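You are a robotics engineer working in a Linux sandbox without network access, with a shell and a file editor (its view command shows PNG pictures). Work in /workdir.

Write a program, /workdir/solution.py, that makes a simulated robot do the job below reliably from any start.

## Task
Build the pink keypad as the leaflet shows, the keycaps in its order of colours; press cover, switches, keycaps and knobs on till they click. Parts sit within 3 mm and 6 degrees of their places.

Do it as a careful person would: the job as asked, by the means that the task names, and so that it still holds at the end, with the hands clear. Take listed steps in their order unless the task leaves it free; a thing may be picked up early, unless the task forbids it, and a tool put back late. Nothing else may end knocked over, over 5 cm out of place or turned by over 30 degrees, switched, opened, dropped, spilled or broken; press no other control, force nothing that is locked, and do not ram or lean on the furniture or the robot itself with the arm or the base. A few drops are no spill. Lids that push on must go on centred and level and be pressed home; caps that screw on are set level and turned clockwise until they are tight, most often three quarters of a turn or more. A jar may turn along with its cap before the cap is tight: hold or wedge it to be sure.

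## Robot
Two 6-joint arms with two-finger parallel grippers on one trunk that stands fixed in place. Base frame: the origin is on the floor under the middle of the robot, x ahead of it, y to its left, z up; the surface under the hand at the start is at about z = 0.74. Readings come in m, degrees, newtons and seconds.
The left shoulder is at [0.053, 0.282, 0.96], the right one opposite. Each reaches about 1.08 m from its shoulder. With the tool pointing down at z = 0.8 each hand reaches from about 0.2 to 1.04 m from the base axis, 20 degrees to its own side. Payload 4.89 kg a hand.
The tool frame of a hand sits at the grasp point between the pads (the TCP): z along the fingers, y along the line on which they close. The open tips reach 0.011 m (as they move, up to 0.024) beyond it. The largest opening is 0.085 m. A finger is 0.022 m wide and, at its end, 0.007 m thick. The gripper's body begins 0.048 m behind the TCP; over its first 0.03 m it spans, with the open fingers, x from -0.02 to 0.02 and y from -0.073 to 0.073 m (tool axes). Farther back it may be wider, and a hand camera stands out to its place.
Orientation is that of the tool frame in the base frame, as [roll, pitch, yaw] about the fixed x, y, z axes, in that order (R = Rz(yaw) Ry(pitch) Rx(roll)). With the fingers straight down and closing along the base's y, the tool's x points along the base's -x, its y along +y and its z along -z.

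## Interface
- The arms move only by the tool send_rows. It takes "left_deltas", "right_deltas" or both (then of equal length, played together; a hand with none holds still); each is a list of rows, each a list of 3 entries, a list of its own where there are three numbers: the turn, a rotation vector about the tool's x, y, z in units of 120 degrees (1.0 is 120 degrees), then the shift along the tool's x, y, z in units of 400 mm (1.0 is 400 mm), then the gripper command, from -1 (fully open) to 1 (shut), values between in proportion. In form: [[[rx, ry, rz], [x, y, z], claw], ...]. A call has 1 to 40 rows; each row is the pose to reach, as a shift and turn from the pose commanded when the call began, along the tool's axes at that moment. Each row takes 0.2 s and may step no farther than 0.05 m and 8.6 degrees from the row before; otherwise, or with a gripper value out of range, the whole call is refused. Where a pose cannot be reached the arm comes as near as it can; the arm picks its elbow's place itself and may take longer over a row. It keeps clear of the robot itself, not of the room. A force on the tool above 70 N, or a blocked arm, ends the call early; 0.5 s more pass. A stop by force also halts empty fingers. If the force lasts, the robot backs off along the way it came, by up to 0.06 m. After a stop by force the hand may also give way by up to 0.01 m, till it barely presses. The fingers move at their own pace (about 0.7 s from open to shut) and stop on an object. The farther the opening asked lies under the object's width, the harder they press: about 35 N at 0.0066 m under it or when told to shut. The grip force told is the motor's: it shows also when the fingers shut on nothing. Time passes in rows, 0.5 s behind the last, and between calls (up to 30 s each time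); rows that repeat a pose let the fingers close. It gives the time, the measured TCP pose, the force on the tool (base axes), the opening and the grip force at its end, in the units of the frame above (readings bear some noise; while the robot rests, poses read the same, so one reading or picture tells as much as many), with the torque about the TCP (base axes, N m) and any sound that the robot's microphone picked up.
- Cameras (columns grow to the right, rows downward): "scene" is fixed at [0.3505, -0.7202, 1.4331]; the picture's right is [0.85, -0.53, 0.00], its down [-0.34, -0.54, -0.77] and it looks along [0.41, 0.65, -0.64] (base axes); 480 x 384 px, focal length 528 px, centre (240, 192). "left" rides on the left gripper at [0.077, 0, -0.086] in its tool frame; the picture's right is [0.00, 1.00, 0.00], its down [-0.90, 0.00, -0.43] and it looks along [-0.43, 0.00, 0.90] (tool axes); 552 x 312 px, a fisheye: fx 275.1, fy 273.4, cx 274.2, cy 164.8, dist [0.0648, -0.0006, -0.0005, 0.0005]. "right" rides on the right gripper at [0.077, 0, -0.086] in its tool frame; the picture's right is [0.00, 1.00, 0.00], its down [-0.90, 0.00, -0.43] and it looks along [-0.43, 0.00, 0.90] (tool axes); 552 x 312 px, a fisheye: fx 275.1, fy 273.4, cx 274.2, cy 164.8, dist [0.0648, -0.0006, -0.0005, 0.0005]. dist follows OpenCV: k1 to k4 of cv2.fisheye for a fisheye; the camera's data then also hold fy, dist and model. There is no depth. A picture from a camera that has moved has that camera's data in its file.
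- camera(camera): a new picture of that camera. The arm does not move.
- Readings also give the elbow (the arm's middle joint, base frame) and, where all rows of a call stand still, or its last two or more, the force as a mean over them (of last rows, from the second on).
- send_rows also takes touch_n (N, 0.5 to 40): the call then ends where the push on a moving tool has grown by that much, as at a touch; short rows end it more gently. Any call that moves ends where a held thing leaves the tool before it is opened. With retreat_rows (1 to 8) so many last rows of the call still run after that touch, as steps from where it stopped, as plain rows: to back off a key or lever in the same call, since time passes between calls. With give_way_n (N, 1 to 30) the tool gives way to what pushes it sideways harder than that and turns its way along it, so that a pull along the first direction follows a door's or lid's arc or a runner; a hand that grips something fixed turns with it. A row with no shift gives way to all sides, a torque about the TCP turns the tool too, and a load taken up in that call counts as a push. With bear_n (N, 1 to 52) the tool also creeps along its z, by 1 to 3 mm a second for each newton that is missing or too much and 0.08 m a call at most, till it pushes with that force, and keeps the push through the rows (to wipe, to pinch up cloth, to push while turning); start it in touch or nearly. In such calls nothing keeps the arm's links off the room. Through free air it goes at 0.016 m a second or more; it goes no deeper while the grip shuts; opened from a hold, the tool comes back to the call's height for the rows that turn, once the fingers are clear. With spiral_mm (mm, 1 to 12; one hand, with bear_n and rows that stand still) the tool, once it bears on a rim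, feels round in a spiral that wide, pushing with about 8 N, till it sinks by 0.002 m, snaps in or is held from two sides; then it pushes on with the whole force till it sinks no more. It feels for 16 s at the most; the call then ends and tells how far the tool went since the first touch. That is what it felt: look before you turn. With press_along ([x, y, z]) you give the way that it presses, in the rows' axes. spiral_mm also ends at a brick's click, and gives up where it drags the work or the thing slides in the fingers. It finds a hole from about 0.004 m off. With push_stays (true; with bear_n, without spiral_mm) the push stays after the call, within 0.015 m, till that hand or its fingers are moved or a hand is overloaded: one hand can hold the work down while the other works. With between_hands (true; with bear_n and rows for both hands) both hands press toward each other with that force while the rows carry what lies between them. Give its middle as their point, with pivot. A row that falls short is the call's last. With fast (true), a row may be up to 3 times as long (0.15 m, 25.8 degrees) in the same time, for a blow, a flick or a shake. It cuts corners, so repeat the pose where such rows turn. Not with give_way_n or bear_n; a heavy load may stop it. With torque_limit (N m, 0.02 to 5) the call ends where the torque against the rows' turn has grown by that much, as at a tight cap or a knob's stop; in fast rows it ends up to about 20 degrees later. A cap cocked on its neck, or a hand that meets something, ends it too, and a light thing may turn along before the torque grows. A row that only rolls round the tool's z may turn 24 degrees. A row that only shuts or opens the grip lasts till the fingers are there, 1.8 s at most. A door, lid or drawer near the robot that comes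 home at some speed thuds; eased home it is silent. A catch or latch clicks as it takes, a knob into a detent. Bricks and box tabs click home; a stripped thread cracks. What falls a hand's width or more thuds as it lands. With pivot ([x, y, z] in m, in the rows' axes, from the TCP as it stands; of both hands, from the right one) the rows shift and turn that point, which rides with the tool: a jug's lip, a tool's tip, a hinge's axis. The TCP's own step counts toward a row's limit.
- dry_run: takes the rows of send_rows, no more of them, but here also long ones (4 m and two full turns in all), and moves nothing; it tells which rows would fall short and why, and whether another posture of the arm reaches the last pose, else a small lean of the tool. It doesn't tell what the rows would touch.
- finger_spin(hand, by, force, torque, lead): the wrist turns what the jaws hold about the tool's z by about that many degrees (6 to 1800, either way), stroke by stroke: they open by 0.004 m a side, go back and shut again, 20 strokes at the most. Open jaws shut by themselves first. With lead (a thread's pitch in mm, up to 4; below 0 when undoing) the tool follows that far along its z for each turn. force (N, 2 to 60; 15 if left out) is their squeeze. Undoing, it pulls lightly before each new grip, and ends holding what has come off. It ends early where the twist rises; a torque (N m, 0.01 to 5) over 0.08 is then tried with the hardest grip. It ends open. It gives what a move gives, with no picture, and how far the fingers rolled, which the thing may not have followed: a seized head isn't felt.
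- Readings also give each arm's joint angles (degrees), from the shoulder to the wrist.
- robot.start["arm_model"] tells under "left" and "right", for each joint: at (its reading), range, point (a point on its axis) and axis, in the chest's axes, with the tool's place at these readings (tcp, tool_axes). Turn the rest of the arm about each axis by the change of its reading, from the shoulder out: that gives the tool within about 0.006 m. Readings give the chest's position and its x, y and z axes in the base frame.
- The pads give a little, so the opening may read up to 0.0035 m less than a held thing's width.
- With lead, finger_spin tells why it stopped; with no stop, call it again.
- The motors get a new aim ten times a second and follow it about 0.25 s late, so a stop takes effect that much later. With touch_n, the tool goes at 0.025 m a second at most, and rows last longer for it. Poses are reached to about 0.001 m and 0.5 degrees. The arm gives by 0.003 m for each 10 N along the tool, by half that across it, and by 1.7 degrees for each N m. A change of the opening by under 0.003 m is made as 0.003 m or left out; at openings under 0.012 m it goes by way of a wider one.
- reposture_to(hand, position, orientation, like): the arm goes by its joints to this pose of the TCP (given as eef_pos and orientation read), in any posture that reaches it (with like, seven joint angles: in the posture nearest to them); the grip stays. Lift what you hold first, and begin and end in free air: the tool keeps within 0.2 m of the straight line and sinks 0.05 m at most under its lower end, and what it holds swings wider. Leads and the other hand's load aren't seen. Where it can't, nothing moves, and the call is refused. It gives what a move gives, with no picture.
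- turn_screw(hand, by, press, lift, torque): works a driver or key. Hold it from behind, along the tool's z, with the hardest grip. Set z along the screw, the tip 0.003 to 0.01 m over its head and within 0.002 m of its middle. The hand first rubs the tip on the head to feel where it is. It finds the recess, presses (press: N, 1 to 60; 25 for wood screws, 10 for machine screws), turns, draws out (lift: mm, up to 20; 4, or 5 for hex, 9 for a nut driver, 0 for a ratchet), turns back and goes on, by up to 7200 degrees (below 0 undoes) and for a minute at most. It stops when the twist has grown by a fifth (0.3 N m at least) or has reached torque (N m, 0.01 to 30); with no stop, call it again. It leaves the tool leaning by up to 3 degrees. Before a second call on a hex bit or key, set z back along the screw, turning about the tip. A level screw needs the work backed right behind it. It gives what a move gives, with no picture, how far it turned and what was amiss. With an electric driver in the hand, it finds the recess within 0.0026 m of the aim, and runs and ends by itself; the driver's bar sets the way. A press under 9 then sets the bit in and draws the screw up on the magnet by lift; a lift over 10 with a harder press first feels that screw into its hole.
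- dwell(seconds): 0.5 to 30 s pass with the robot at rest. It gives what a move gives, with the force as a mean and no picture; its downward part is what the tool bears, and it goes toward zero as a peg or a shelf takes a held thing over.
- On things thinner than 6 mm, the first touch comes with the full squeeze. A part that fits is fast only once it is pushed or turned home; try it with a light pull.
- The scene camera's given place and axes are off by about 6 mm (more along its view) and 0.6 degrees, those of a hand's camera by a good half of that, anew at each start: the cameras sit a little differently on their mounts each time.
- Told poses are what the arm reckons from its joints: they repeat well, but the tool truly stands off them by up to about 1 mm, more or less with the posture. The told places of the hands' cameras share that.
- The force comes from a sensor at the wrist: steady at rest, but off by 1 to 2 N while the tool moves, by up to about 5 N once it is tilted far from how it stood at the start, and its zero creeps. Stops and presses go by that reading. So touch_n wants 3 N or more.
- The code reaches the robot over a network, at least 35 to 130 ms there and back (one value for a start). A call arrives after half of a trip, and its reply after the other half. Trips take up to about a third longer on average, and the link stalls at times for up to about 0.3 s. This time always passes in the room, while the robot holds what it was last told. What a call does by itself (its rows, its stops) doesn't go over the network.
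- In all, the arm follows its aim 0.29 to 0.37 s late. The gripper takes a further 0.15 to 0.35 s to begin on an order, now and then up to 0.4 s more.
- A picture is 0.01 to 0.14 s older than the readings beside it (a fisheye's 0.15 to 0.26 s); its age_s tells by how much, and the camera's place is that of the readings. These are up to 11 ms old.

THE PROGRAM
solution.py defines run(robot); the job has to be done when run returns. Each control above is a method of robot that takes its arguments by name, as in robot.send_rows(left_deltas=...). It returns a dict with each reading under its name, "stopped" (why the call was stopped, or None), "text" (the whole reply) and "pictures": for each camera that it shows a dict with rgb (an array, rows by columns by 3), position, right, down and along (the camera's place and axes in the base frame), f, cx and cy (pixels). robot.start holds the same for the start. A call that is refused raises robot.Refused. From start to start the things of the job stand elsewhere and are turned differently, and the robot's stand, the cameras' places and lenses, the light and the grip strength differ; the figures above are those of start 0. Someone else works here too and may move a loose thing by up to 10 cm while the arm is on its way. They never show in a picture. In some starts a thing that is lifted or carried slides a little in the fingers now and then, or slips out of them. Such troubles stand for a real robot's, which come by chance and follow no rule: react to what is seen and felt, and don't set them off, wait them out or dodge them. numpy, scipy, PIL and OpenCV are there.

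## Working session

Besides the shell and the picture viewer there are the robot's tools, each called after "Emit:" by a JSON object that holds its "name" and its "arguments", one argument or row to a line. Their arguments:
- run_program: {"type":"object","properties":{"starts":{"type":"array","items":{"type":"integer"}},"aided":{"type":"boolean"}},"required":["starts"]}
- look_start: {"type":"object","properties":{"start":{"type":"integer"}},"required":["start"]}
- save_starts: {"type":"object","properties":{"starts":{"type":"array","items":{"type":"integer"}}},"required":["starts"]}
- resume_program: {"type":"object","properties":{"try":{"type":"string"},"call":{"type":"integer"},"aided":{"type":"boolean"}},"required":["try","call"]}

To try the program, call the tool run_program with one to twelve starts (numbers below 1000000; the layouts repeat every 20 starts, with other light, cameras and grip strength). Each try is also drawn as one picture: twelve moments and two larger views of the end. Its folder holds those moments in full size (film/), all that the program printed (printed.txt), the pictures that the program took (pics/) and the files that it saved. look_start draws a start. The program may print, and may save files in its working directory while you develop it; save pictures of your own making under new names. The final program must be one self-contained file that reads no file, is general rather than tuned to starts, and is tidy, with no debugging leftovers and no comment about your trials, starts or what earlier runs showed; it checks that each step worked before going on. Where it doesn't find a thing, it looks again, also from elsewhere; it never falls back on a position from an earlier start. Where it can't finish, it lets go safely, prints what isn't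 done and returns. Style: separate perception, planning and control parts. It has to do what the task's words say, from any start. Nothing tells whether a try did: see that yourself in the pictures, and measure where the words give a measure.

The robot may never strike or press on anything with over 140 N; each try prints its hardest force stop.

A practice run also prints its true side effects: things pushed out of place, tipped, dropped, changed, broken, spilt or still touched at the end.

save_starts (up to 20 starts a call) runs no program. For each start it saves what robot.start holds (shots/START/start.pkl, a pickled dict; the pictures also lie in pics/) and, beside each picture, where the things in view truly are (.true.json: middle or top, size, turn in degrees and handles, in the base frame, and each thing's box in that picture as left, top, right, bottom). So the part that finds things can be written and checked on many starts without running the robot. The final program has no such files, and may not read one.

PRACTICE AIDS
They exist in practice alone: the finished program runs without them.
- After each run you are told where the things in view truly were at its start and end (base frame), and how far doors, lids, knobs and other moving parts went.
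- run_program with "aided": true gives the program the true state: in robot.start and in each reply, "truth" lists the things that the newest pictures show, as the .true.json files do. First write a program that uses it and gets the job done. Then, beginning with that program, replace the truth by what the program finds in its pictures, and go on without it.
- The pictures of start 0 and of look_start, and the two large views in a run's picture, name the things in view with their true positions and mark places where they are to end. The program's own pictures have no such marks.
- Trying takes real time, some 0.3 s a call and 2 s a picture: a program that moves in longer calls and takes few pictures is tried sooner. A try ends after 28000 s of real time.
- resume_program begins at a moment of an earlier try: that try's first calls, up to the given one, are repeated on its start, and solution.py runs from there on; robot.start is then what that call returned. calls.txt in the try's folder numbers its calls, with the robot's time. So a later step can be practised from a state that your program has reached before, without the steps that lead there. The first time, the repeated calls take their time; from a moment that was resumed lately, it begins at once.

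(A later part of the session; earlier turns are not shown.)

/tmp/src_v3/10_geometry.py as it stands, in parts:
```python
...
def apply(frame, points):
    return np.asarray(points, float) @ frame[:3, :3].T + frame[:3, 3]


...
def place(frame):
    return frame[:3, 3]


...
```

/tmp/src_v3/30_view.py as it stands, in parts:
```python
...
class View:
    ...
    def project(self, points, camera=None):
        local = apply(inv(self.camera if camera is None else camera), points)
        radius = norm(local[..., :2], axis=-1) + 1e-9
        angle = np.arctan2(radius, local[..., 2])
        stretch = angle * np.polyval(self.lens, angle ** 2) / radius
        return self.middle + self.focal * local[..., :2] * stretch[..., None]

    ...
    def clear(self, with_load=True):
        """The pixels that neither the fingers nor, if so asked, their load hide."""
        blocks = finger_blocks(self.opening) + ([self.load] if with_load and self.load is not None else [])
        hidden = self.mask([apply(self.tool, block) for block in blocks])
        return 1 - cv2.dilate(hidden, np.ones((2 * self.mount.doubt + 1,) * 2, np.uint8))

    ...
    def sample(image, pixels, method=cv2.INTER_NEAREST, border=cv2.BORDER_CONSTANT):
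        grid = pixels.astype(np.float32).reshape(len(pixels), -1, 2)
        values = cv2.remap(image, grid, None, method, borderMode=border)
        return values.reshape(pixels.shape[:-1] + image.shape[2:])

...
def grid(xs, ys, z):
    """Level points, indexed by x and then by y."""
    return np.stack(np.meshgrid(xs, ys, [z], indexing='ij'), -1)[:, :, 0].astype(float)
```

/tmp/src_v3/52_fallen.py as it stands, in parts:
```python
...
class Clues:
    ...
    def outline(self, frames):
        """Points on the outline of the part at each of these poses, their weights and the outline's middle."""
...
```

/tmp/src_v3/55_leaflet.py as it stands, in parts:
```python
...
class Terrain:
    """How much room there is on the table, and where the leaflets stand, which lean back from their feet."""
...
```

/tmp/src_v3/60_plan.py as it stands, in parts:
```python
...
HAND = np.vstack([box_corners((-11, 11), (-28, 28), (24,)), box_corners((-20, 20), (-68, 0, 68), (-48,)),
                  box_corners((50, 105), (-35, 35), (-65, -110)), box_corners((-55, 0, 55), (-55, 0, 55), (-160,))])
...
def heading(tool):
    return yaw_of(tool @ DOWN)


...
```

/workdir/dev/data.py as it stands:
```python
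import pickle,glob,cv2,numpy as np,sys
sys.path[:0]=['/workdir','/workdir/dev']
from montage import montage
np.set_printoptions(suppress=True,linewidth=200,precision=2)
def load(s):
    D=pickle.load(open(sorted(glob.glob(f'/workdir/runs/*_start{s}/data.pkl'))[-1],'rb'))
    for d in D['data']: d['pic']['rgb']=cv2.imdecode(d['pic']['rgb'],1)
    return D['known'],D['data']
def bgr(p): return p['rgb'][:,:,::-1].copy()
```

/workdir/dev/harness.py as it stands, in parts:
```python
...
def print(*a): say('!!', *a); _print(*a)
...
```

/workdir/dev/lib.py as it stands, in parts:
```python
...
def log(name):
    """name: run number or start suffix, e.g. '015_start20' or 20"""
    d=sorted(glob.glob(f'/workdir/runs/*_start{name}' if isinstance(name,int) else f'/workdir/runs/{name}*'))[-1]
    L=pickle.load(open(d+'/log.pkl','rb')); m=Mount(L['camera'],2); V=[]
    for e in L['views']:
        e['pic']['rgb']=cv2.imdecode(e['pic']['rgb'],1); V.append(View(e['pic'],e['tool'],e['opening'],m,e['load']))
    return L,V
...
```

Emit:
{"name": "run_program", "arguments": {
  "starts": [60,61,62,63,64,65],
  "aided": true
}}

```text
start 60: the program ran to its end; ended at 2122 s after 1236 calls; force stops 0; side effects: none; picture: runs/030_start60/film.png
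truly, at the start (base frame, m): keypad case middle [0.704, -0.101, 0.75], turned -88.0 degrees; keypad battery middle [0.728, -0.279, 0.745], turned -3.0 degrees; keypad board middle [0.531, 0.033, 0.75], turned -145.0 degrees; keypad cover middle [0.62, -0.1, 0.746], turned -90.0 degrees; key switch middle [0.655, 0.107, 0.748], turned 141.0 degrees; white keycap middle [0.505, -0.113, 0.745], turned 86.0 degrees; key switch middle [0.706, 0.045, 0.748], turned 90.0 degrees; yellow keycap middle [0.547, -0.111, 0.745], turned 161.0 degrees; key switch middle [0.672, 0.063, 0.748], turned -24.0 degrees; teal keycap middle [0.931, -0.372, 0.745], turned -1.0 degrees; key switch middle [0.829, 0.213, 0.748], turned -95.0 degrees; purple keycap middle [0.682, -0.336, 0.745], turned 155.0 degrees; key switch middle [0.768, -0.027, 0.748], turned -71.0 degrees; red keycap middle [0.555, -0.065, 0.745], turned 157.0 degrees; key switch middle [0.752, 0.071, 0.748], turned -104.0 degrees; green keycap middle [0.779, -0.211, 0.745], turned 73.0 degrees
truly, at the end (base frame, m): keypad case middle [0.703, -0.101, 0.75], turned -91.0 degrees; keypad battery middle [0.705, -0.101, 0.75], turned -91.0 degrees; keypad board middle [0.705, -0.101, 0.766], turned -91.0 degrees; keypad cover middle [0.705, -0.101, 0.758], turned -91.0 degrees; key switch middle [0.706, -0.068, 0.766], turned 179.0 degrees; white keycap middle [0.707, -0.046, 0.775], turned 117.0 degrees; key switch middle [0.705, -0.134, 0.766], turned 89.0 degrees; yellow keycap middle [0.706, -0.068, 0.775], turned 65.0 degrees; key switch middle [0.707, -0.046, 0.766], turned -1.0 degrees; teal keycap middle [0.706, -0.09, 0.775], turned 28.0 degrees; key switch middle [0.704, -0.156, 0.766], turned -91.0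 degrees; purple keycap middle [0.705, -0.112, 0.775], turned -26.0 degrees; key switch middle [0.705, -0.112, 0.766], turned -91.0 degrees; red keycap middle [0.705, -0.134, 0.775], turned 156.0 degrees; key switch middle [0.706, -0.09, 0.766], turned -92.0 degrees; green keycap middle [0.704, -0.156, 0.775], turned 72.0 degrees
yellow keycap: injected
switch: injected
switch: injected
white keycap: injected
knob: injected
knob: the fingers did not close on it
knob: the fingers met something
knob: the fingers did not close on it
knob: the fingers did not close on it
knob: the fingers did not close on it
END done 17 real 1094

start 61: the program ran to its end; ended at 1681 s after 995 calls; force stops 0; side effects: none; picture: runs/030_start61/film.png
truly, at the start (base frame, m): keypad case middle [0.661, -0.071, 0.75], turned -91.0 degrees; keypad battery middle [0.409, -0.23, 0.745], turned 129.0 degrees; keypad board middle [0.468, -0.046, 0.759], turned -111.0 degrees; keypad cover middle [0.587, -0.079, 0.746], turned -91.0 degrees; key switch middle [0.734, -0.105, 0.748], turned -24.0 degrees; white keycap middle [0.686, -0.296, 0.745], turned 42.0 degrees; key switch middle [0.782, -0.052, 0.748], turned -72.0 degrees; yellow keycap middle [0.798, -0.301, 0.745], turned 5.0 degrees; key switch middle [0.62, 0.21, 0.748], turned -177.0 degrees; teal keycap middle [0.833, -0.346, 0.745], turned 145.0 degrees; key switch middle [0.386, 0.063, 0.748], turned -160.0 degrees; purple keycap middle [0.619, -0.256, 0.745], turned 84.0 degrees; key switch middle [0.717, 0.082, 0.748], turned 43.0 degrees; red keycap middle [0.676, -0.218, 0.745], turned 104.0 degrees; green keycap middle [0.7, -0.369, 0.745], turned 30.0 degrees; silver knob middle [0.743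, -0.191, 0.748], turned 45.0 degrees
truly, at the end (base frame, m): keypad case middle [0.658, -0.073, 0.75], turned -92.0 degrees; keypad battery middle [0.661, -0.073, 0.75], turned 88.0 degrees; keypad board middle [0.66, -0.073, 0.766], turned -92.0 degrees; keypad cover middle [0.66, -0.073, 0.758], turned -92.0 degrees; key switch middle [0.662, -0.04, 0.766], turned -2.0 degrees; white keycap middle [0.663, -0.018, 0.775], turned -140.0 degrees; key switch middle [0.659, -0.106, 0.766], turned -92.0 degrees; yellow keycap middle [0.662, -0.04, 0.775], turned -43.0 degrees; key switch middle [0.661, -0.062, 0.766], turned 178.0 degrees; teal keycap middle [0.661, -0.062, 0.775], turned -172.0 degrees; key switch middle [0.66, -0.084, 0.766], turned -2.0 degrees; purple keycap middle [0.66, -0.084, 0.775], turned -99.0 degrees; key switch middle [0.658, -0.128, 0.766], turned 178.0 degrees; red keycap middle [0.659, -0.106, 0.775], turned 101.0 degrees; key switch middle [0.663, -0.018, 0.766], turned -2.0 degrees; green keycap middle [0.658, -0.128, 0.775], turned 28.0 degrees
board: it was not lying in its seat
board: injected
switch: injected
switch: injected
switch: injected
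knob: injected
END done 17 real 923

start 62: the program ran to its end; ended at 1906 s after 1113 calls; force stops 0; side effects: none; picture: runs/030_start62/film.png
truly, at the start (base frame, m): keypad case middle [0.692, -0.068, 0.75], turned -94.0 degrees; keypad battery middle [0.786, -0.266, 0.745], turned 0.0 degrees; keypad board middle [0.492, 0.187, 0.757], turned -167.0 degrees; keypad cover middle [0.492, 0.006, 0.746], turned 79.0 degrees; key switch middle [0.719, -0.26, 0.748], turned 137.0 degrees; white keycap middle [0.986, -0.302, 0.745], turned -14.0 degrees; key switch middle [0.816, -0.06, 0.748], turned -14.0 degrees; yellow keycap middle [0.59, -0.267, 0.745], turned -85.0 degrees; key switch middle [0.747, 0.084, 0.748], turned 32.0 degrees; teal keycap middle [0.798, -0.205, 0.745], turned -157.0 degrees; key switch middle [0.547, 0.17, 0.748], turned -38.0 degrees; purple keycap middle [0.851, -0.292, 0.745], turned 115.0 degrees; key switch middle [0.495, 0.163, 0.748], turned 12.0 degrees; red keycap middle [0.616, -0.143, 0.745], turned 38.0 degrees; key switch middle [0.503, 0.288, 0.748], turned 115.0 degrees; green keycap middle [0.753, -0.221, 0.745], turned -89.0 degrees
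truly, at the end (base frame, m): keypad case middle [0.675, -0.012, 0.75], turned -94.0 degrees; keypad battery middle [0.678, -0.012, 0.75], turned -94.0 degrees; keypad board middle [0.677, -0.012, 0.766], turned -94.0 degrees; keypad cover middle [0.678, -0.012, 0.758], turned -94.0 degrees; key switch middle [0.68, 0.021, 0.766], turned 176.0 degrees; white keycap middle [0.682, 0.043, 0.775], turned -173.0 degrees; key switch middle [0.675, -0.045, 0.766], turned -5.0 degrees; yellow keycap middle [0.68, 0.021, 0.775], turned -123.0 degrees; key switch middle [0.673, -0.067, 0.766], turned -4.0 degrees; teal keycap middle [0.678, -0.001, 0.775], turned -161.0 degrees; key switch middle [0.678, -0.001, 0.766], turned -4.0 degrees; purple keycap middle [0.677, -0.023, 0.775], turned -115.0 degrees; key switch middle [0.682, 0.043, 0.766], turned 175.0 degrees; red keycap middle [0.675, -0.045, 0.775], turned 34.0 degrees; key switch middle [0.677, -0.023, 0.766], turned 86.0 degrees; green keycap middle [0.673, -0.067, 0.775], turned -94.0 degrees
yellow keycap: injected
switch: injected
switch: injected
white keycap: injected
knob: injected
knob: the fingers did not close on it
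knob: the fingers did not close on it
END done 17 real 1015

start 63: the program ran to its end; ended at 1765 s after 1009 calls; force stops 0; side effects: none; picture: runs/030_start63/film.png
truly, at the start (base frame, m): keypad case middle [0.752, -0.12, 0.75], turned -86.0 degrees; keypad battery middle [0.94, -0.377, 0.745], turned -160.0 degrees; keypad board middle [0.722, 0.099, 0.753], turned -19.0 degrees; keypad cover middle [0.671, -0.079, 0.746], turned -90.0 degrees; key switch middle [0.834, -0.054, 0.748], turned -157.0 degrees; white keycap middle [0.578, -0.122, 0.745], turned 97.0 degrees; key switch middle [0.523, 0.114, 0.748], turned 89.0 degrees; yellow keycap middle [0.752, -0.34, 0.745], turned 167.0 degrees; key switch middle [0.728, 0.194, 0.748], turned -18.0 degrees; teal keycap middle [0.865, -0.115, 0.745], turned 167.0 degrees; key switch middle [0.575, -0.233, 0.748], turned -112.0 degrees; purple keycap middle [0.837, -0.255, 0.745], turned -10.0 degrees; key switch middle [0.67, 0.157, 0.748], turned 40.0 degrees; red keycap middle [0.714, -0.385, 0.745], turned 82.0 degrees; key switch middle [0.847, -0.188, 0.748], turned -85.0 degrees; green keycap middle [0.845, -0.356, 0.745], turned 106.0 degrees
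truly, at the end (base frame, m): keypad case middle [0.751, -0.12, 0.75], turned -86.0 degrees; keypad battery middle [0.754, -0.12, 0.75], turned -86.0 degrees; keypad board middle [0.754, -0.12, 0.766], turned -86.0 degrees; keypad cover middle [0.754, -0.12, 0.758], turned -86.0 degrees; key switch middle [0.756, -0.153, 0.766], turned -176.0 degrees; white keycap middle [0.773, -0.055, 0.772], turned -112.0 degrees; key switch middle [0.753, -0.109, 0.766], turned 93.0 degrees; yellow keycap middle [0.484, 0.036, 0.745], turned 98.0 degrees; key switch middle [0.755, -0.131, 0.766], turned -86.0 degrees; teal keycap middle [0.865, -0.115, 0.745], turned 167.0 degrees; key switch middle [0.75, -0.065, 0.766], turned -86.0 degrees; purple keycap middle [0.837, -0.255, 0.745], turned -10.0 degrees; key switch middle [0.752, -0.087, 0.766], turned 4.0 degrees; red keycap middle [0.714, -0.385, 0.745], turned 82.0 degrees; key switch middle [0.758, -0.175, 0.766], turned -86.0 degrees; green keycap middle [0.845, -0.356, 0.745], turned 106.0 degrees
yellow keycap: injected
switch: injected
switch: injected
white keycap: injected
white keycap: the fingers did not close on it
white keycap: the fingers did not close on it
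white keycap: the fingers did not close on it
white keycap: the fingers met something
white keycap: the fingers did not close on it
white keycap: the fingers did not close on it
white keycap: the fingers did not close on it
Stopped because the white keycap would not go in. Not done: white keycap, yellow keycap, teal keycap, purple keycap, red keycap, green keycap, knob, knob.
END done 9 real 897

start 64: the program ran to its end; ended at 2078 s after 1200 calls; force stops 0; side effects: none; picture: runs/030_start64/film.png
truly, at the start (base frame, m): keypad case middle [0.759, -0.054, 0.75], turned 89.0 degrees; keypad battery middle [0.746, -0.205, 0.745], turned -108.0 degrees; keypad board middle [0.67, 0.166, 0.75], turned -179.0 degrees; keypad cover middle [0.554, -0.062, 0.746], turned -8.0 degrees; key switch middle [0.703, 0.062, 0.748], turned 133.0 degrees; white keycap middle [0.85, -0.267, 0.745], turned 64.0 degrees; key switch middle [0.841, 0.161, 0.748], turned 52.0 degrees; yellow keycap middle [0.675, -0.27, 0.745], turned -41.0 degrees; key switch middle [0.863, -0.073, 0.748], turned 157.0 degrees; teal keycap middle [0.721, -0.307, 0.745], turned 30.0 degrees; key switch middle [0.631, 0.087, 0.748], turned -139.0 degrees; purple keycap middle [0.951, -0.383, 0.745], turned -91.0 degrees; key switch middle [0.674, -0.143, 0.748], turned 177.0 degrees; red keycap middle [0.881, -0.343, 0.745], turned 108.0 degrees; key switch middle [0.696, 0.019, 0.748], turned -87.0 degrees; green keycap middle [0.58, -0.164, 0.745], turned -30.0 degrees
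truly, at the end (base frame, m): keypad case middle [0.766, -0.056, 0.75], turned 89.0 degrees; keypad battery middle [0.763, -0.056, 0.75], turned 89.0 degrees; keypad board middle [0.763, -0.056, 0.766], turned 89.0 degrees; keypad cover middle [0.764, -0.056, 0.758], turned 89.0 degrees; key switch middle [0.763, -0.067, 0.766], turned 89.0 degrees; white keycap middle [0.763, -0.111, 0.775], turned 41.0 degrees; key switch middle [0.764, -0.023, 0.766], turned -91.0 degrees; yellow keycap middle [0.763, -0.089, 0.775], turned -115.0 degrees; teal keycap middle [0.763, -0.067, 0.775], turned 29.0 degrees; key switch middle [0.764, -0.045, 0.766], turned -1.0 degrees; purple keycap middle [0.764, -0.045, 0.775], turned -138.0 degrees; key switch middle [0.763, -0.089, 0.766], turned -1.0 degrees; red keycap middle [0.764, -0.023, 0.775], turned -171.0 degrees; key switch middle [0.763, -0.111, 0.766], turned -91.0 degrees; green keycap middle [0.764, -0.001, 0.775], turned -32.0 degrees; silver knob middle [0.762, -0.139, 0.775], turned 107.0 degrees
yellow keycap: injected
switch: injected
switch: injected
white keycap: injected
white keycap: the fingers did not close on it
white keycap: the fingers did not close on it
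knob: injected
knob: the fingers did not close on it
knob: it did not go in
END done 17 real 1102

start 65: the program ran to its end; ended at 1843 s after 1089 calls; force stops 1, the hardest at 70 N; side effects: none; picture: runs/030_start65/film.png
truly, at the start (base frame, m): keypad case middle [0.593, -0.134, 0.75], turned -92.0 degrees; keypad battery middle [0.675, -0.344, 0.745], turned 27.0 degrees; keypad board middle [0.446, 0.09, 0.75], turned 179.0 degrees; keypad cover middle [0.409, -0.153, 0.746], turned -105.0 degrees; key switch middle [0.57, 0.066, 0.748], turned 165.0 degrees; white keycap middle [0.615, -0.289, 0.745], turned 140.0 degrees; key switch middle [0.663, 0.116, 0.748], turned 145.0 degrees; yellow keycap middle [0.546, -0.382, 0.745], turned 75.0 degrees; key switch middle [0.523, -0.041, 0.748], turned 165.0 degrees; teal keycap middle [0.662, -0.026, 0.745], turned 153.0 degrees; key switch middle [0.632, 0.157, 0.748], turned 90.0 degrees; purple keycap middle [0.667, -0.452, 0.745], turned -121.0 degrees; key switch middle [0.71, 0.112, 0.748], turned 148.0 degrees; red keycap middle [0.691, -0.134, 0.745], turned -123.0 degrees; key switch middle [0.582, 0.002, 0.748], turned -137.0 degrees; green keycap middle [0.483, -0.382, 0.745], turned 126.0 degrees
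truly, at the end (base frame, m): keypad case middle [0.593, -0.134, 0.75], turned -92.0 degrees; keypad battery middle [0.596, -0.135, 0.75], turned 88.0 degrees; keypad board middle [0.595, -0.135, 0.766], turned -92.0 degrees; keypad cover middle [0.596, -0.134, 0.758], turned -92.0 degrees; key switch middle [0.595, -0.167, 0.766], turned 178.0 degrees; white keycap middle [0.598, -0.079, 0.775], turned -52.0 degrees; key switch middle [0.594, -0.189, 0.766], turned 178.0 degrees; yellow keycap middle [0.597, -0.101, 0.775], turned -42.0 degrees; key switch middle [0.597, -0.101, 0.766], turned 178.0 degrees; teal keycap middle [0.596, -0.123, 0.775], turned 151.0 degrees; key switch middle [0.598, -0.079, 0.766], turned 88.0 degrees; purple keycap middle [0.595, -0.145, 0.775], turned 56.0 degrees; key switch middle [0.596, -0.123, 0.766], turned 178.0 degrees; red keycap middle [0.595, -0.167, 0.775], turned -125.0 degrees; key switch middle [0.595, -0.145, 0.766], turned 178.0 degrees; green keycap middle [0.594, -0.189, 0.775], turned 124.0 degrees
yellow keycap: injected
switch: injected
switch: injected
switch: the arm was stopped: stopped in row 12 (right hand): the force on the tool passed its limit at 70 N (the readings are from after the stop); the commanded pose is now the measured one
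white keycap: injected
knob: injected
knob: the fingers did not close on it
END done 17 real 997
```

```bash
cd /workdir; python3 dev/rep.py 030 | sed 's/\(sw| \)\+/sw.. /g; s/\(..ke| \)\+/ke.. /g'
```

```text
030_start60 laid(0.82 0.7) ba| laid(0.67 1.6) bo| F 
  INJ(keycap c133) S n2 [T.48 t90/e4 t0 v54] [T.70 t90/e1 t90 v60] [T.71 t0/e1 t0 v65] F T co| sw.. 
  INJ(switch c297) S n1 [K.55 t11/e1 t0 v96] [K.43 t3/e1 t0 v100] [T.35 t0/e0 t0 v109] sw.. 
  INJ(switch c417) S n0 [K.56 t11/e1 t0 v138] [T.36 t0/e0 t0 v147] sw.. SP sw.. none(v163) 
  INJ(keycap c578) S n4 [T.48 t90/e1 t90 v180] [T.61 t0/e1 t0 v191] ke.. 
  INJ(knob c781) S n7 [T.33 t90 true? v233] [T.33 t90 true? v236] [K.43 t2 true? v244] [K.34 t90 true? v248] [K.33 t67 true? v252] <c858 v252 knob: did not close on it> S n8 [T.33 t90 true? v265] [K.36 t90 true? v273] [K.36 t116 true? v277] [K.36 t110 true? v281] <c926 v281 knob: met something> S n12 [T.34 t90 true? v294] [K.41 t4 true? v298] [K.34 t79 true? v302] [K.33 t94 true? v306] <c986 v306 knob: did not close on it> S n11 [T.33 t90 true? v319] [K.43 t0 true? v323] [K.34 t83 true? v327] [K.36 t65 true? v331] <c1046 v331 knob: did not close on it> S n13 [T.33 t90 true? v344] [K.43 t2 true? v348] [K.34 t77 true? v352] [K.34 t82 true? v356] <c1105 v356 knob: did not close on it> S n10 [T.31 t90 true? v369] [K.40 t8 true? v373] [K.34 t116 true? v377] [K.33 t76 true? v381] [T.71 t0 true? v386] kn| kn| <c1236 v398 END done 17 real 1094>
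030_start61 laid(0.88 0.9) ba| rest(board 0.86 748 5) rest(board 0.80 749 5) laid(0.75 4.7) <c117 v43 board: it was not lying in its seat> S 
  INJ(board c168) S rest(board 0.76 756 3) rest(board 0.56 756 2) laid(0.65 1.4) bo| F T PRESST co| 
  INJ(switch c313) S n1 [K.51 t2/e1 t0 v116] [T.34 t0/e2 t0 v129] sw.. 
  INJ(switch c449) S n4 [K.40 t4/e2 t0 v162] [T.44 t0/e1 t0 v171] SP sw.. SP sw.. 
  INJ(switch c601) S n3 [K.50 t3/e2 t0 v212] [T.44 t0/e1 t0 v217] sw.. none(v222) ke.. 
  INJ(knob c846) S n4 [T.38 t90/e144 t0 v263] [T.39 t90 true? v267] [T.38 t90/e159 t0 v271] [K.44 t1 true? v275] [K.34 t51/e151 t0 v279] [K.33 t82/e102 t0 v283] [T.72 t0 true? v288] kn| kn| <c995 v300 END done 17 real 923>
030_start62 S laid(0.78 0.7) ba| rest(board 0.61 744 15) rest(board 0.90 748 22) laid(0.71 1.3) bo| T 
  INJ(keycap c170) S n1 [T.56 t0/e0 t0 v72] [T.64 t0/e0 t0 v77] T F co| sw.. 
  INJ(switch c318) S n2 [T.36 t0/e0 t0 v108] [K.57 t3/e1 t0 v116] [K.48 t0/e1 t0 v120] [T.43 t0/e0 t0 v129] sw.. 
  INJ(switch c463) S n9 [K.58 t7/e1 t0 v162] [T.47 t0/e1 t0 v171] sw.. SP sw.. none(v184) none(v185) 
  INJ(keycap c640) S n9 [K.40 t0/e3 t0 v205] [K.35 t36/e38 t0 v209] [K.37 t10/e153 t0 v213] [T.62 t0/e1 t0 v218] ke.. 
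  INJ(knob c851) S n3 [T.39 t90 true? v259] [T.35 t90 true? v263] [T.35 t90 true? v267] [K.35 t82 true? v271] [K.34 t80 true? v275] [K.34 t80 true? v279] <c929 v279 knob: did not close on it> S n7 [T.39 t90 true? v292] [K.40 t0 true? v300] [K.33 t109 true? v304] [K.33 t82 true? v308] <c997 v308 knob: did not close on it> S n6 [K.40 t0 true? v321] [K.34 t108 true? v325] [K.34 t78 true? v329] [T.75 t0 true? v334] kn| kn| <c1113 v346 END done 17 real 1015>
030_start63 laid(0.84 0.8) ba| rest(board 0.89 742 5) laid(0.65 0.9) bo| F 
  INJ(keycap c143) S n7 [T.42 t90/e4 t0 v58] [T.72 t90/e1 t90 v86] [T.61 t0/e1 t0 v91] F T co| SP sw.. 
  INJ(switch c350) S n2 [K.57 t0/e0 t0 v122] [K.44 t12/e1 t0 v126] [T.40 t0/e0 t0 v135] sw.. 
  INJ(switch c479) S n1 [K.56 t5/e1 t0 v168] [T.40 t0/e0 t0 v177] sw.. 
  INJ(keycap c630) S n1 [T.32 t90/e270 t90 v206] [K.38 t81/e4 t90 v210] [K.36 t32/e23 t90 v214] [K.34 t21/e101 t90 v218] <c690 v218 white keycap: did not close on it> S n2 [K.40 t26/e55 t90 v231] [K.35 t28/e20 t90 v235] [K.35 t27/e105 t90 v239] <c740 v239 white keycap: did not close on it> S n0 [K.39 t30/e55 t90 v252] [K.36 t37/e32 t90 v256] [K.34 t22/e106 t90 v260] <c790 v260 white keycap: did not close on it> S n3 [T.33 t90/e271 t90 v273] [K.39 t33/e21 t90 v277] [K.36 t38/e23 t90 v281] [K.35 t26/e106 t90 v285] <c847 v285 white keycap: met something> S n3 [K.38 t32/e55 t90 v298] [K.36 t17/e22 t90 v302] [K.36 t3/e150 t90 v306] <c898 v306 white keycap: did not close on it> S n0 [K.37 t92/e2 t90 v319] [K.38 t44/e23 t90 v323] [K.34 t26/e113 t90 v327] <c947 v327 white keycap: did not close on it> S n2 [T.33 t90/e270 t90 v340] [K.38 t55/e3 t90 v344] [K.35 t18/e23 t90 v348] [K.35 t24/e104 t90 v352] <c1007 v352 white keycap: did not close on it> <c1007 v352 Stopped because the white keycap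 would not go in. Not done: white keycap, yellow keycap> <c1009 v352 END done 9 real 897>
030_start64 laid(0.79 1.0) ba| laid(0.70 0.5) bo| F 
  INJ(keycap c139) S n3 [T.43 t90/e4 t0 v56] [T.72 t90/e0 t90 v77] [T.62 t0/e1 t0 v82] F T co| SP sw.. 
  INJ(switch c334) S n1 [K.52 t8/e0 t0 v113] [K.58 t0/e1 t0 v117] [T.46 t0/e0 t0 v126] SP sw.. 
  INJ(switch c459) S n1 [K.54 t18/e1 t0 v159] [T.48 t0/e0 t0 v168] sw.. SP sw.. none(v185) 
  INJ(keycap c634) S n1 [K.38 t7/e3 t0 v202] [K.37 t34/e39 t0 v206] [K.39 t17/e151 t0 v210] <c684 v210 white keycap: did not close on it> S n0 [K.38 t11/e3 t0 v223] [K.36 t35/e37 t0 v227] [K.38 t22/e151 t0 v231] <c734 v231 white keycap: did not close on it> S n0 [K.39 t10/e3 t0 v244] [K.36 t36/e39 t0 v248] [K.37 t19/e150 t0 v252] [T.65 t0/e1 t0 v258] ke.. 
  INJ(knob c954) S n2 [T.33 t90 true? v299] [K.33 t159 true? v303] [K.34 t77 true? v307] [K.36 t112 true? v311] <c1014 v311 knob: did not close on it> S n2 [K.33 t154 true? v324] [K.32 t64 true? v328] [K.36 t178 true? v332] [T.47 t90 true? v340] [T.76 t0 true? v345] kn| SP <c1151 v353 knob: it did not go in> [T.75 t0 true? v358] kn| <c1200 v366 END done 17 real 1102>
030_start65 none(v24) S laid(0.80 0.8) ba| laid(0.67 0.5) bo| F 
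  INJ(keycap c157) S n1 [T.48 t90/e4 t0 v66] [T.71 t90/e1 t90 v74] [T.72 t0/e0 t0 v79] F T co| SP sw.. 
  INJ(switch c319) S n3 [T.42 t0/e1 t0 v110] [K.56 t2/e1 t0 v122] [K.47 t0/e1 t0 v126] [T.48 t0/e1 t0 v135] sw.. 
  INJ(switch c472) S n8 <c493 v156 switch: the arm was stopped: stopped in row 12 (right hand): the force on the tool pass> S n5 [T.44 t0/e0 t0 v169] [K.55 t11/e1 t0 v177] [T.49 t0/e0 t0 v186] SP sw.. SP sw.. none(v199) 
  INJ(keycap c649) S n1 [K.43 t1/e2 t0 v216] [K.37 t21/e38 t0 v220] [K.36 t4/e151 t0 v224] [T.66 t0/e1 t0 v229] ke.. 
  INJ(knob c857) S n5 [K.36 t114 true? v282] [K.34 t78 true? v286] [K.33 t69 true? v290] <c934 v290 knob: did not close on it> S n5 [K.36 t106 true? v303] [K.35 t92 true? v307] [K.34 t110 true? v311] [T.56 t90 true? v316] [T.76 t0 true? v321] kn| kn| <c1089 v336 END done 17 real 997>
```

```bash
cd /workdir && grep -n -A60 "INJECT keycap" runs/030_start63/trace.txt | tail -62 | grep -v "fit_fallen . q0.[012]" | cut -c1-220; grep -B8 -A3 "arm was stopped" runs/030_start65/trace.txt | cut -c1-250
```

```text
--
253:[1075 c630 v193] !! INJECT keycap
254-[1075 c630 v193] !! white keycap: injected
255-[1098 c650 v202] survey 
256-[1098 c650 v202] strays 1 [array([ 928., -274.])]
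257-[1113 c659 v206] fit_fallen T q0.32 t90 true e270 t90 at [ 944.57 -269.65  749.05]
258-[1133 c668 v210] fit_fallen K q0.38 t81 true e4 t90 at [769.22 -71.08 772.59]
259-[1153 c677 v214] fit_fallen K q0.36 t32 true e23 t90 at [769.33 -89.21 763.22]
260-[1174 c686 v218] fit_fallen K q0.34 t21 true e101 t90 at [ 740.33 -164.87  764.43]
261-[1174 c686 v218] rescue_grips w 18.0 heading 100 lean 0 righting (-58, np.float64(22.74911994551601)) mid [-5.    0.   25.88]
262-[1179 c688 v218]    send {'touch_n': 5} z 798.4 err [0.1  0.   0.07] F [0.2, 0.3, 0.6] w 30.8 
263-[1182 c690 v218] !! white keycap: the fingers did not close on it
264-[1205 c710 v227] survey 
265-[1205 c710 v227] strays 2 [array([916.,  36.]), array([914.,  56.])]
266-[1223 c718 v231] fit_fallen K q0.40 t26 true e55 t90 at [731.55 -26.37 762.9 ]
267-[1244 c727 v235] fit_fallen K q0.35 t28 true e20 t90 at [768.97 -83.74 764.84]
268-[1264 c736 v239] fit_fallen K q0.35 t27 true e105 t90 at [ 740.37 -165.79  763.94]
269-[1264 c736 v239] rescue_grips w 17.7 heading 118 lean 0 righting (26, np.float64(0.4896067060893955)) mid [ 0.   -0.   25.08]
270-[1270 c738 v239]    send {'touch_n': 5} z 788.2 err [-0.27  0.36 -0.23] F [-0.1, 0.0, 1.2] w 30.8 
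271-[1273 c740 v239] !! white keycap: the fingers did not close on it
272-[1297 c760 v248] survey 
273-[1297 c760 v248] strays 0 []
274-[1315 c768 v252] fit_fallen K q0.39 t30 true e55 t90 at [731.36 -26.53 762.5 ]
275-[1335 c777 v256] fit_fallen K q0.36 t37 true e32 t90 at [769.03 -95.83 763.95]
276-[1355 c786 v260] fit_fallen K q0.34 t22 true e106 t90 at [ 740.48 -166.48  763.94]
277-[1355 c786 v260] rescue_grips w 18.0 heading 10 lean 0 righting (22, np.float64(0.17061482724735721)) mid [-0.    0.   34.53]
278-[1362 c788 v260]    send {'touch_n': 5} z 798.2 err [0.24 0.22 0.27] F [0.0, 0.2, 0.3] w 31.2 
279-[1366 c790 v260] !! white keycap: the fingers did not close on it
280-[1387 c809 v269] survey 
281-[1387 c809 v269] strays 3 [array([ 928., -274.]), array([914., 112.]), array([914., 132.])]
282-[1401 c818 v273] fit_fallen T q0.33 t90 true e271 t90 at [ 944.53 -269.82  749.05]
283-[1421 c827 v277] fit_fallen K q0.39 t33 true e21 t90 at [768.86 -84.51 763.56]
284-[1442 c836 v281] fit_fallen K q0.36 t38 true e23 t90 at [769.08 -86.9  765.02]
285-[1462 c845 v285] fit_fallen K q0.35 t26 true e106 t90 at [ 740.11 -166.3   763.78]
286-[1462 c845 v285] rescue_grips w 18.1 heading 6 lean 0 righting (32, np.float64(0.8774716565961579)) mid [ 5.   0.  24.4]
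287-[1469 c847 v285]    send {'touch_n': 5} z 804.1 err [ -0.17  -0.03 -16.13] F [-0.2, -0.1, 1.6] w 31.6 stop
288-[1469 c847 v285] !! white keycap: the fingers met something
289-[1492 c867 v294] survey 
290-[1492 c867 v294] strays 3 [array([916.,  36.]), array([916.,  54.]), array([992., 152.])]
291-[1510 c875 v298] fit_fallen K q0.38 t32 true e55 t90 at [730.67 -26.77 762.03]
292-[1530 c884 v302] fit_fallen K q0.36 t17 true e22 t90 at [768.37 -84.59 762.22]
293-[1550 c893 v306] fit_fallen K q0.36 t3 true e150 t90 at [ 778.03 -214.37  759.38]
294-[1550 c893 v306] rescue_grips w 18.2 heading -26 lean 0 righting (0, np.float64(3.1514380931193466)) mid [-0.    0.   28.58]
295-[1560 c896 v306]    send {'touch_n': 5} z 787.6 err [0.15 0.   0.36] F [-0.2, 0.7, 0.5] w 31.2 
296-[1563 c898 v306] !! white keycap: the fingers did not close on it
297-[1584 c917 v315] survey 
298-[1584 c917 v315] strays 0 []
299-[1602 c925 v319] fit_fallen K q0.37 t92 true e2 t90 at [768.09 -65.45 773.8 ]
300-[1622 c934 v323] fit_fallen K q0.38 t44 true e23 t90 at [768.98 -86.24 763.93]
301-[1642 c943 v327] fit_fallen K q0.34 t26 true e113 t90 at [ 740.22 -174.1   763.26]
302-[1642 c943 v327] rescue_grips w 18.9 heading 3 lean 0 righting (24, np.float64(6.787626093919553)) mid [-5.   -0.   24.68]
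303-[1648 c945 v327]    send {'touch_n': 5} z 798.4 err [ 0.2  -0.89  0.05] F [-0.3, 0.7, 0.2] w 31.6 
304-[1652 c947 v327] !! white keycap: the fingers did not close on it
305-[1676 c967 v336] survey 
306-[1676 c967 v336] strays 2 [array([912., 114.]), array([ 928., -276.])]
307-[1691 c976 v340] fit_fallen T q0.33 t90 true e270 t90 at [ 944.26 -268.9   749.05]
308-[1711 c985 v344] fit_fallen K q0.38 t55 true e3 t90 at [767.59 -67.08 770.39]
309-[1731 c994 v348] fit_fallen K q0.35 t18 true e23 t90 at [768.64 -86.08 763.02]
310-[1752 c1003 v352] fit_fallen K q0.35 t24 true e104 t90 at [ 739.87 -164.36  763.73]
311-[1752 c1003 v352] rescue_grips w 18.1 heading 88 lean 0 righting (-56, np.float64(0.9695906979730239)) mid [-5.   -0.   28.07]
312-[1757 c1005 v352]    send {'touch_n': 5} z 798.7 err [ 0.08  0.11 -0.28] F [0.0, 0.3, 0.5] w 32.8 
313-[1761 c1007 v352] !! white keycap: the fingers did not close on it
[784 c467 v147] measure_keypad True [-0.04  0.06 -0.01 -0.07] last view q 0.85 n 174 [-0.03  0.04  0.  ]
[792 c471 v147] settle [-0.05  0.33 -0.15  0.1   0.1  -0.2 ]
[793 c472 v147] !! INJECT switch
[793 c472 v147] !! switch: injected
[816 c491 v156] survey 
[816 c491 v156] strays 8 [array([ 972., -470.]), array([988., 144.]), array([662., 116.]), array([ 918., -468.]), array([ 948., -480.]), array([ 936., -468.]), array([786., 366.]), array([ 614., -282.])]
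[823 c493 v156] TEXT [ 936.6 -448.9  843. ] -54.59999999999998 170.59156963712343 time: 822.9 left_eef_pos: [0.3996, 0.5001, 1.0499] left_orientation: [-180.0, 0.0, -180.0] left_ft_force: [-0.4, -1.4, 0.6] left_mean force: [-0.58, -1.1, 0.58] left_to
[823 c493 v156]    send {} z 843.0 err [ 12.26 -16.48  -0.55] F [-3.7, -1.0, 1.9] w 84.9 stop stopped in row 12 (right hand): the force on the tool passed its limit at 70 N (the readings are from after th
[823 c493 v156] !! switch: the arm was stopped: stopped in row 12 (right hand): the force on the tool passed its limit at 70 N (the readings are from after the stop); the commanded pose is now the measured one
[828 c496 v156]    send {} z 988.2 err [-0.78  1.1  -3.04] F [-1.3, -0.3, 1.0] w 85.2 
[846 c513 v165] survey 
[846 c513 v165] strays 5 [array([660., 116.]), array([944., 220.]), array([914., 216.]), array([920., 242.]), array([896., 216.])]
```

```bash
cd /workdir && cat > dev/t.py <<'E'
from lib import *
L,V=log('030_start65')
sv=V[148:157]
T=Terrain(sv,L['table'])
print([(int(y),int(f)) for y,f in zip(T.ys[::8],T.feet[::8])])
T0=Terrain(V[:9],L['table'])
print([(int(y),int(f)) for y,f in zip(T0.ys[::8],T0.feet[::8])])
ims=[V[i].rgb[:,:,::-1] for i in (149,150,151,156)]
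cv2.imwrite('/workdir/viz/a.png',np.vstack([np.hstack(ims[:2]),np.hstack(ims[2:])]))
for e in L['events']:
    if 815<e[0]<830: print(e[:3],place(e[4]).round(),heading(e[4]).round())
E
rm -f viz/a.png; cd dev; python3 t.py; ls ../runs/030_start65/film | head -3
```

```text
[(-660, 1115), (-620, 1115), (-580, 1115), (-540, 1115), (-500, 1115), (-460, 1000), (-420, 1000), (-380, 1000), (-340, 1000), (-300, 1000), (-260, 755), (-220, 755), (-180, 755), (-140, 760), (-100, 760), (-60, 760), (-20, 760), (20, 760), (60, 760), (100, 765), (140, 1000), (180, 1000), (220, 1000), (260, 1000), (300, 795), (340, 795), (380, 795), (420, 795), (460, 795)]
[(-660, 1115), (-620, 1115), (-580, 1115), (-540, 1115), (-500, 1115), (-460, 1000), (-420, 1000), (-380, 1000), (-340, 1000), (-300, 1000), (-260, 755), (-220, 755), (-180, 755), (-140, 755), (-100, 760), (-60, 760), (-20, 760), (20, 760), (60, 765), (100, 765), (140, 940), (180, 1000), (220, 1000), (260, 935), (300, 795), (340, 795), (380, 795), (420, 795), (460, 795)]
(815.9, 'follow', 'travel') [685. 135. 986.] -0.0
(820.0, 'follow', 'travel') [ 732. -241.  894.] -35.0
(822.9, 'follow', 'travel') [ 937. -449.  843.] -55.0
(823.8, 'follow', 'move') [ 937. -449.  843.] -54.0
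(826.3, 'follow', 'travel') [ 584. -408.  952.] -14.0
(828.2, 'follow', 'travel') [ 466. -394.  988.] 0.0
00_0s.png
01_55s.png
02_111s.png
```

View /workdir/viz/a.png

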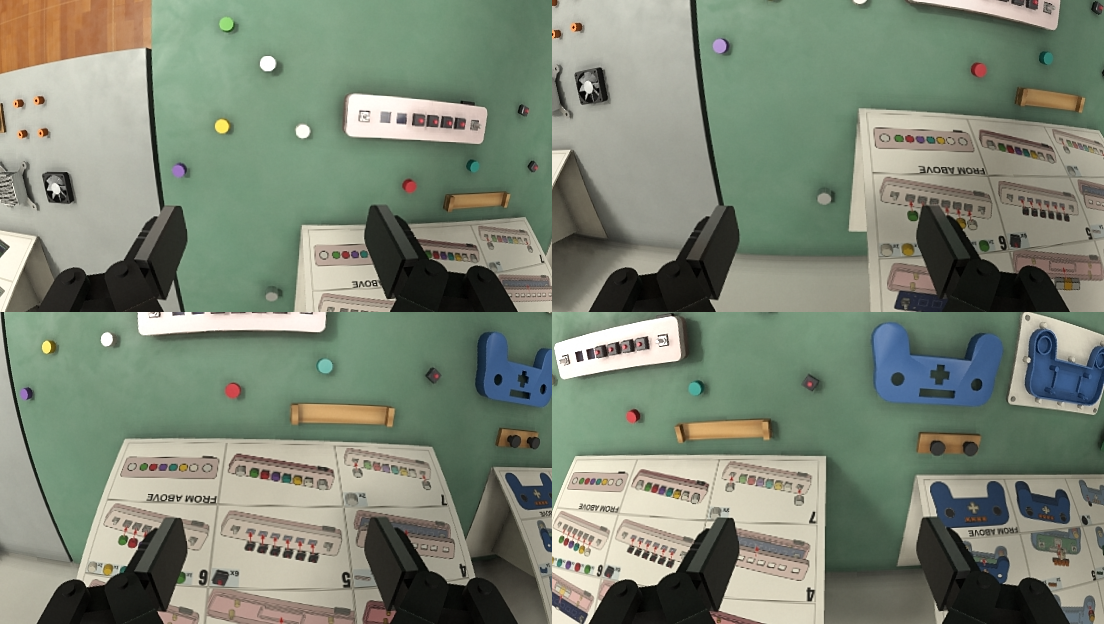

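View /workdir/runs/030_start65/film.png

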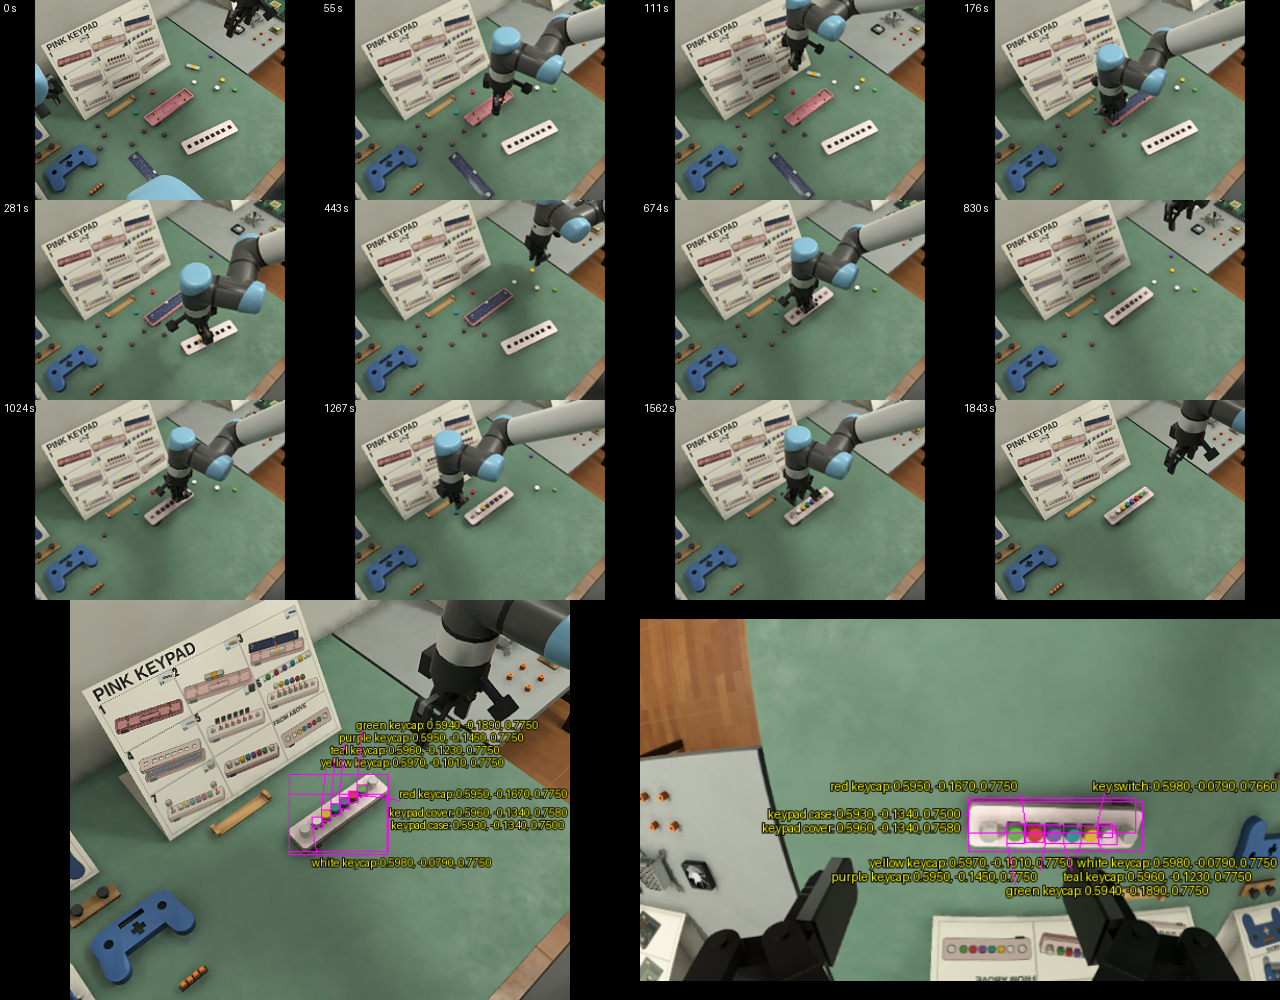

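```bash
cd /workdir && cat > dev/t.py <<'E'
from lib import *
ims=[]
for s in (50,51,52,53,54,55,56,57,58,59,60,61,62,63,64,65,46,47,48,49):
    L,V=log(s)
    P=grid(np.arange(560,1120,3),np.arange(-800,-240,3),L['table'])
    v=V[2]
    im=v.sample(v.rgb[:,:,::-1].copy(),v.project(P),cv2.INTER_LINEAR)*v.sample(v.clear(),v.project(P))[...,None]
    v=V[1]
    im2=v.sample(v.rgb[:,:,::-1].copy(),v.project(P),cv2.INTER_LINEAR)
    im=np.where(im.sum(2,keepdims=True)>0,im,im2).copy()
    for x in (700,800,900,1000): im[(x-560)//3,::3]=(0,0,255)
    for y in (-700,-600,-500,-400): im[::3,(y+800)//3]=(255,0,0)
    cv2.putText(im,str(s),(150,15),0,.5,(0,255,255),1)
    ims.append(im)
cv2.imwrite('/workdir/viz/a.png',cv2.resize(np.vstack([np.hstack(ims[i:i+5]) for i in range(0,20,5)]),None,fx=1.3,fy=1.3))
E
rm -f viz/a.png; cd dev; python3 t.py
```

```text
(no output)
```

View /workdir/viz/a.png

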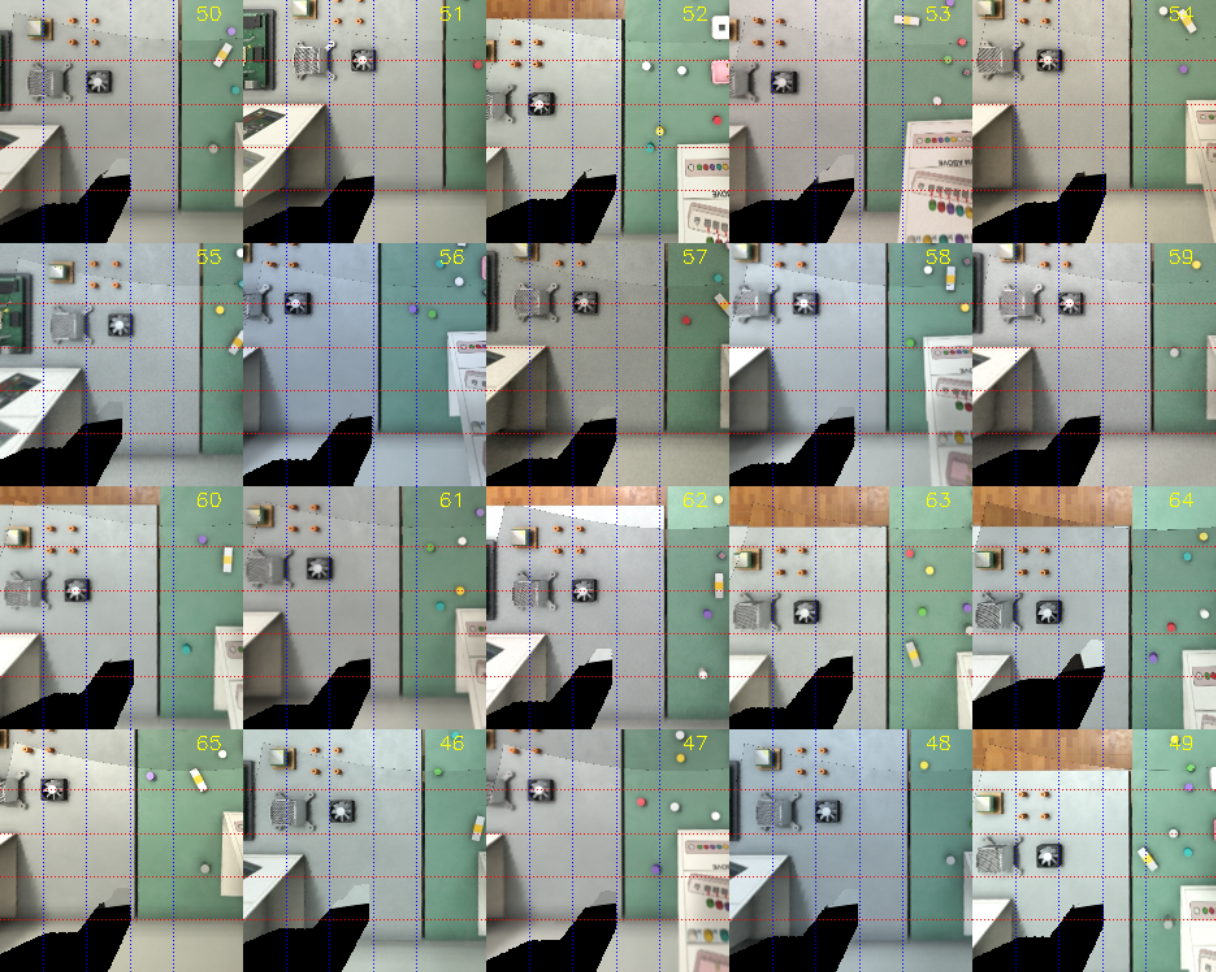

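```bash
cd /workdir && cat > dev/t.py <<'E'
from lib import *
for s in (50,51,52,53,54,55,56,57,58,59,60,61,62,63,64,65,46,47,48,49):
    L,V=log(s)
    T=Terrain(V[:9],L['table'])
    wall=T.outline[:,0,0].max()
    tools=[e[4] for e in L['events']]
    far=[(apply(t,HAND)[:,0].max(),e[2]) for t,e in zip(tools,L['events'])]
    G=[e for e in L['events'] if e[2]=='close_on']
    print(s,'wall',wall,'keypad x %.0f'%L['views'][30]['keypad'][0,3],'hand max %.0f %s'%max(far),'farthest grasp %.0f'%max(e[4][0,3] for e in G), 'grasp hand max %.0f'%max(apply(e[4],HAND)[:,0].max() for e in G))
E
cd dev; python3 t.py
```

```text
50 wall 1050.0 keypad x 664 hand max 836 travel farthest grasp 698 grasp hand max 775
51 wall 995.0 keypad x 603 hand max 836 travel farthest grasp 739 grasp hand max 807
52 wall 1100.0 keypad x 718 hand max 978 move farthest grasp 895 grasp hand max 978
53 wall 1050.0 keypad x 649 hand max 859 travel farthest grasp 789 grasp hand max 857
54 wall 995.0 keypad x 599 hand max 856 travel farthest grasp 750 grasp hand max 825
55 wall 1045.0 keypad x 675 hand max 897 travel farthest grasp 785 grasp hand max 861
56 wall 995.0 keypad x 615 hand max 836 travel farthest grasp 721 grasp hand max 789
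57 wall 995.0 keypad x 603 hand max 835 travel farthest grasp 747 grasp hand max 815
58 wall 995.0 keypad x 608 hand max 857 travel farthest grasp 786 grasp hand max 850
59 wall 995.0 keypad x 651 hand max 904 travel farthest grasp 808 grasp hand max 883
60 wall 1095.0 keypad x 707 hand max 1020 travel farthest grasp 931 grasp hand max 1007
61 wall 1045.0 keypad x 664 hand max 933 travel farthest grasp 834 grasp hand max 911Traceback (most recent call last):
  File "/workdir/dev/t.py", line 9, in <module>
    print(s,'wall',wall,'keypad x %.0f'%L['views'][30]['keypad'][0,3],'hand max %.0f %s'%max(far),'farthest grasp %.0f'%max(e[4][0,3] for e in G), 'grasp hand max %.0f'%max(apply(e[4],HAND)[:,0].max() for e in G))
                                        ~~~~~~~~~~~~~~~~~~~~~~~~^^^^^
TypeError: 'NoneType' object is not subscriptable
```

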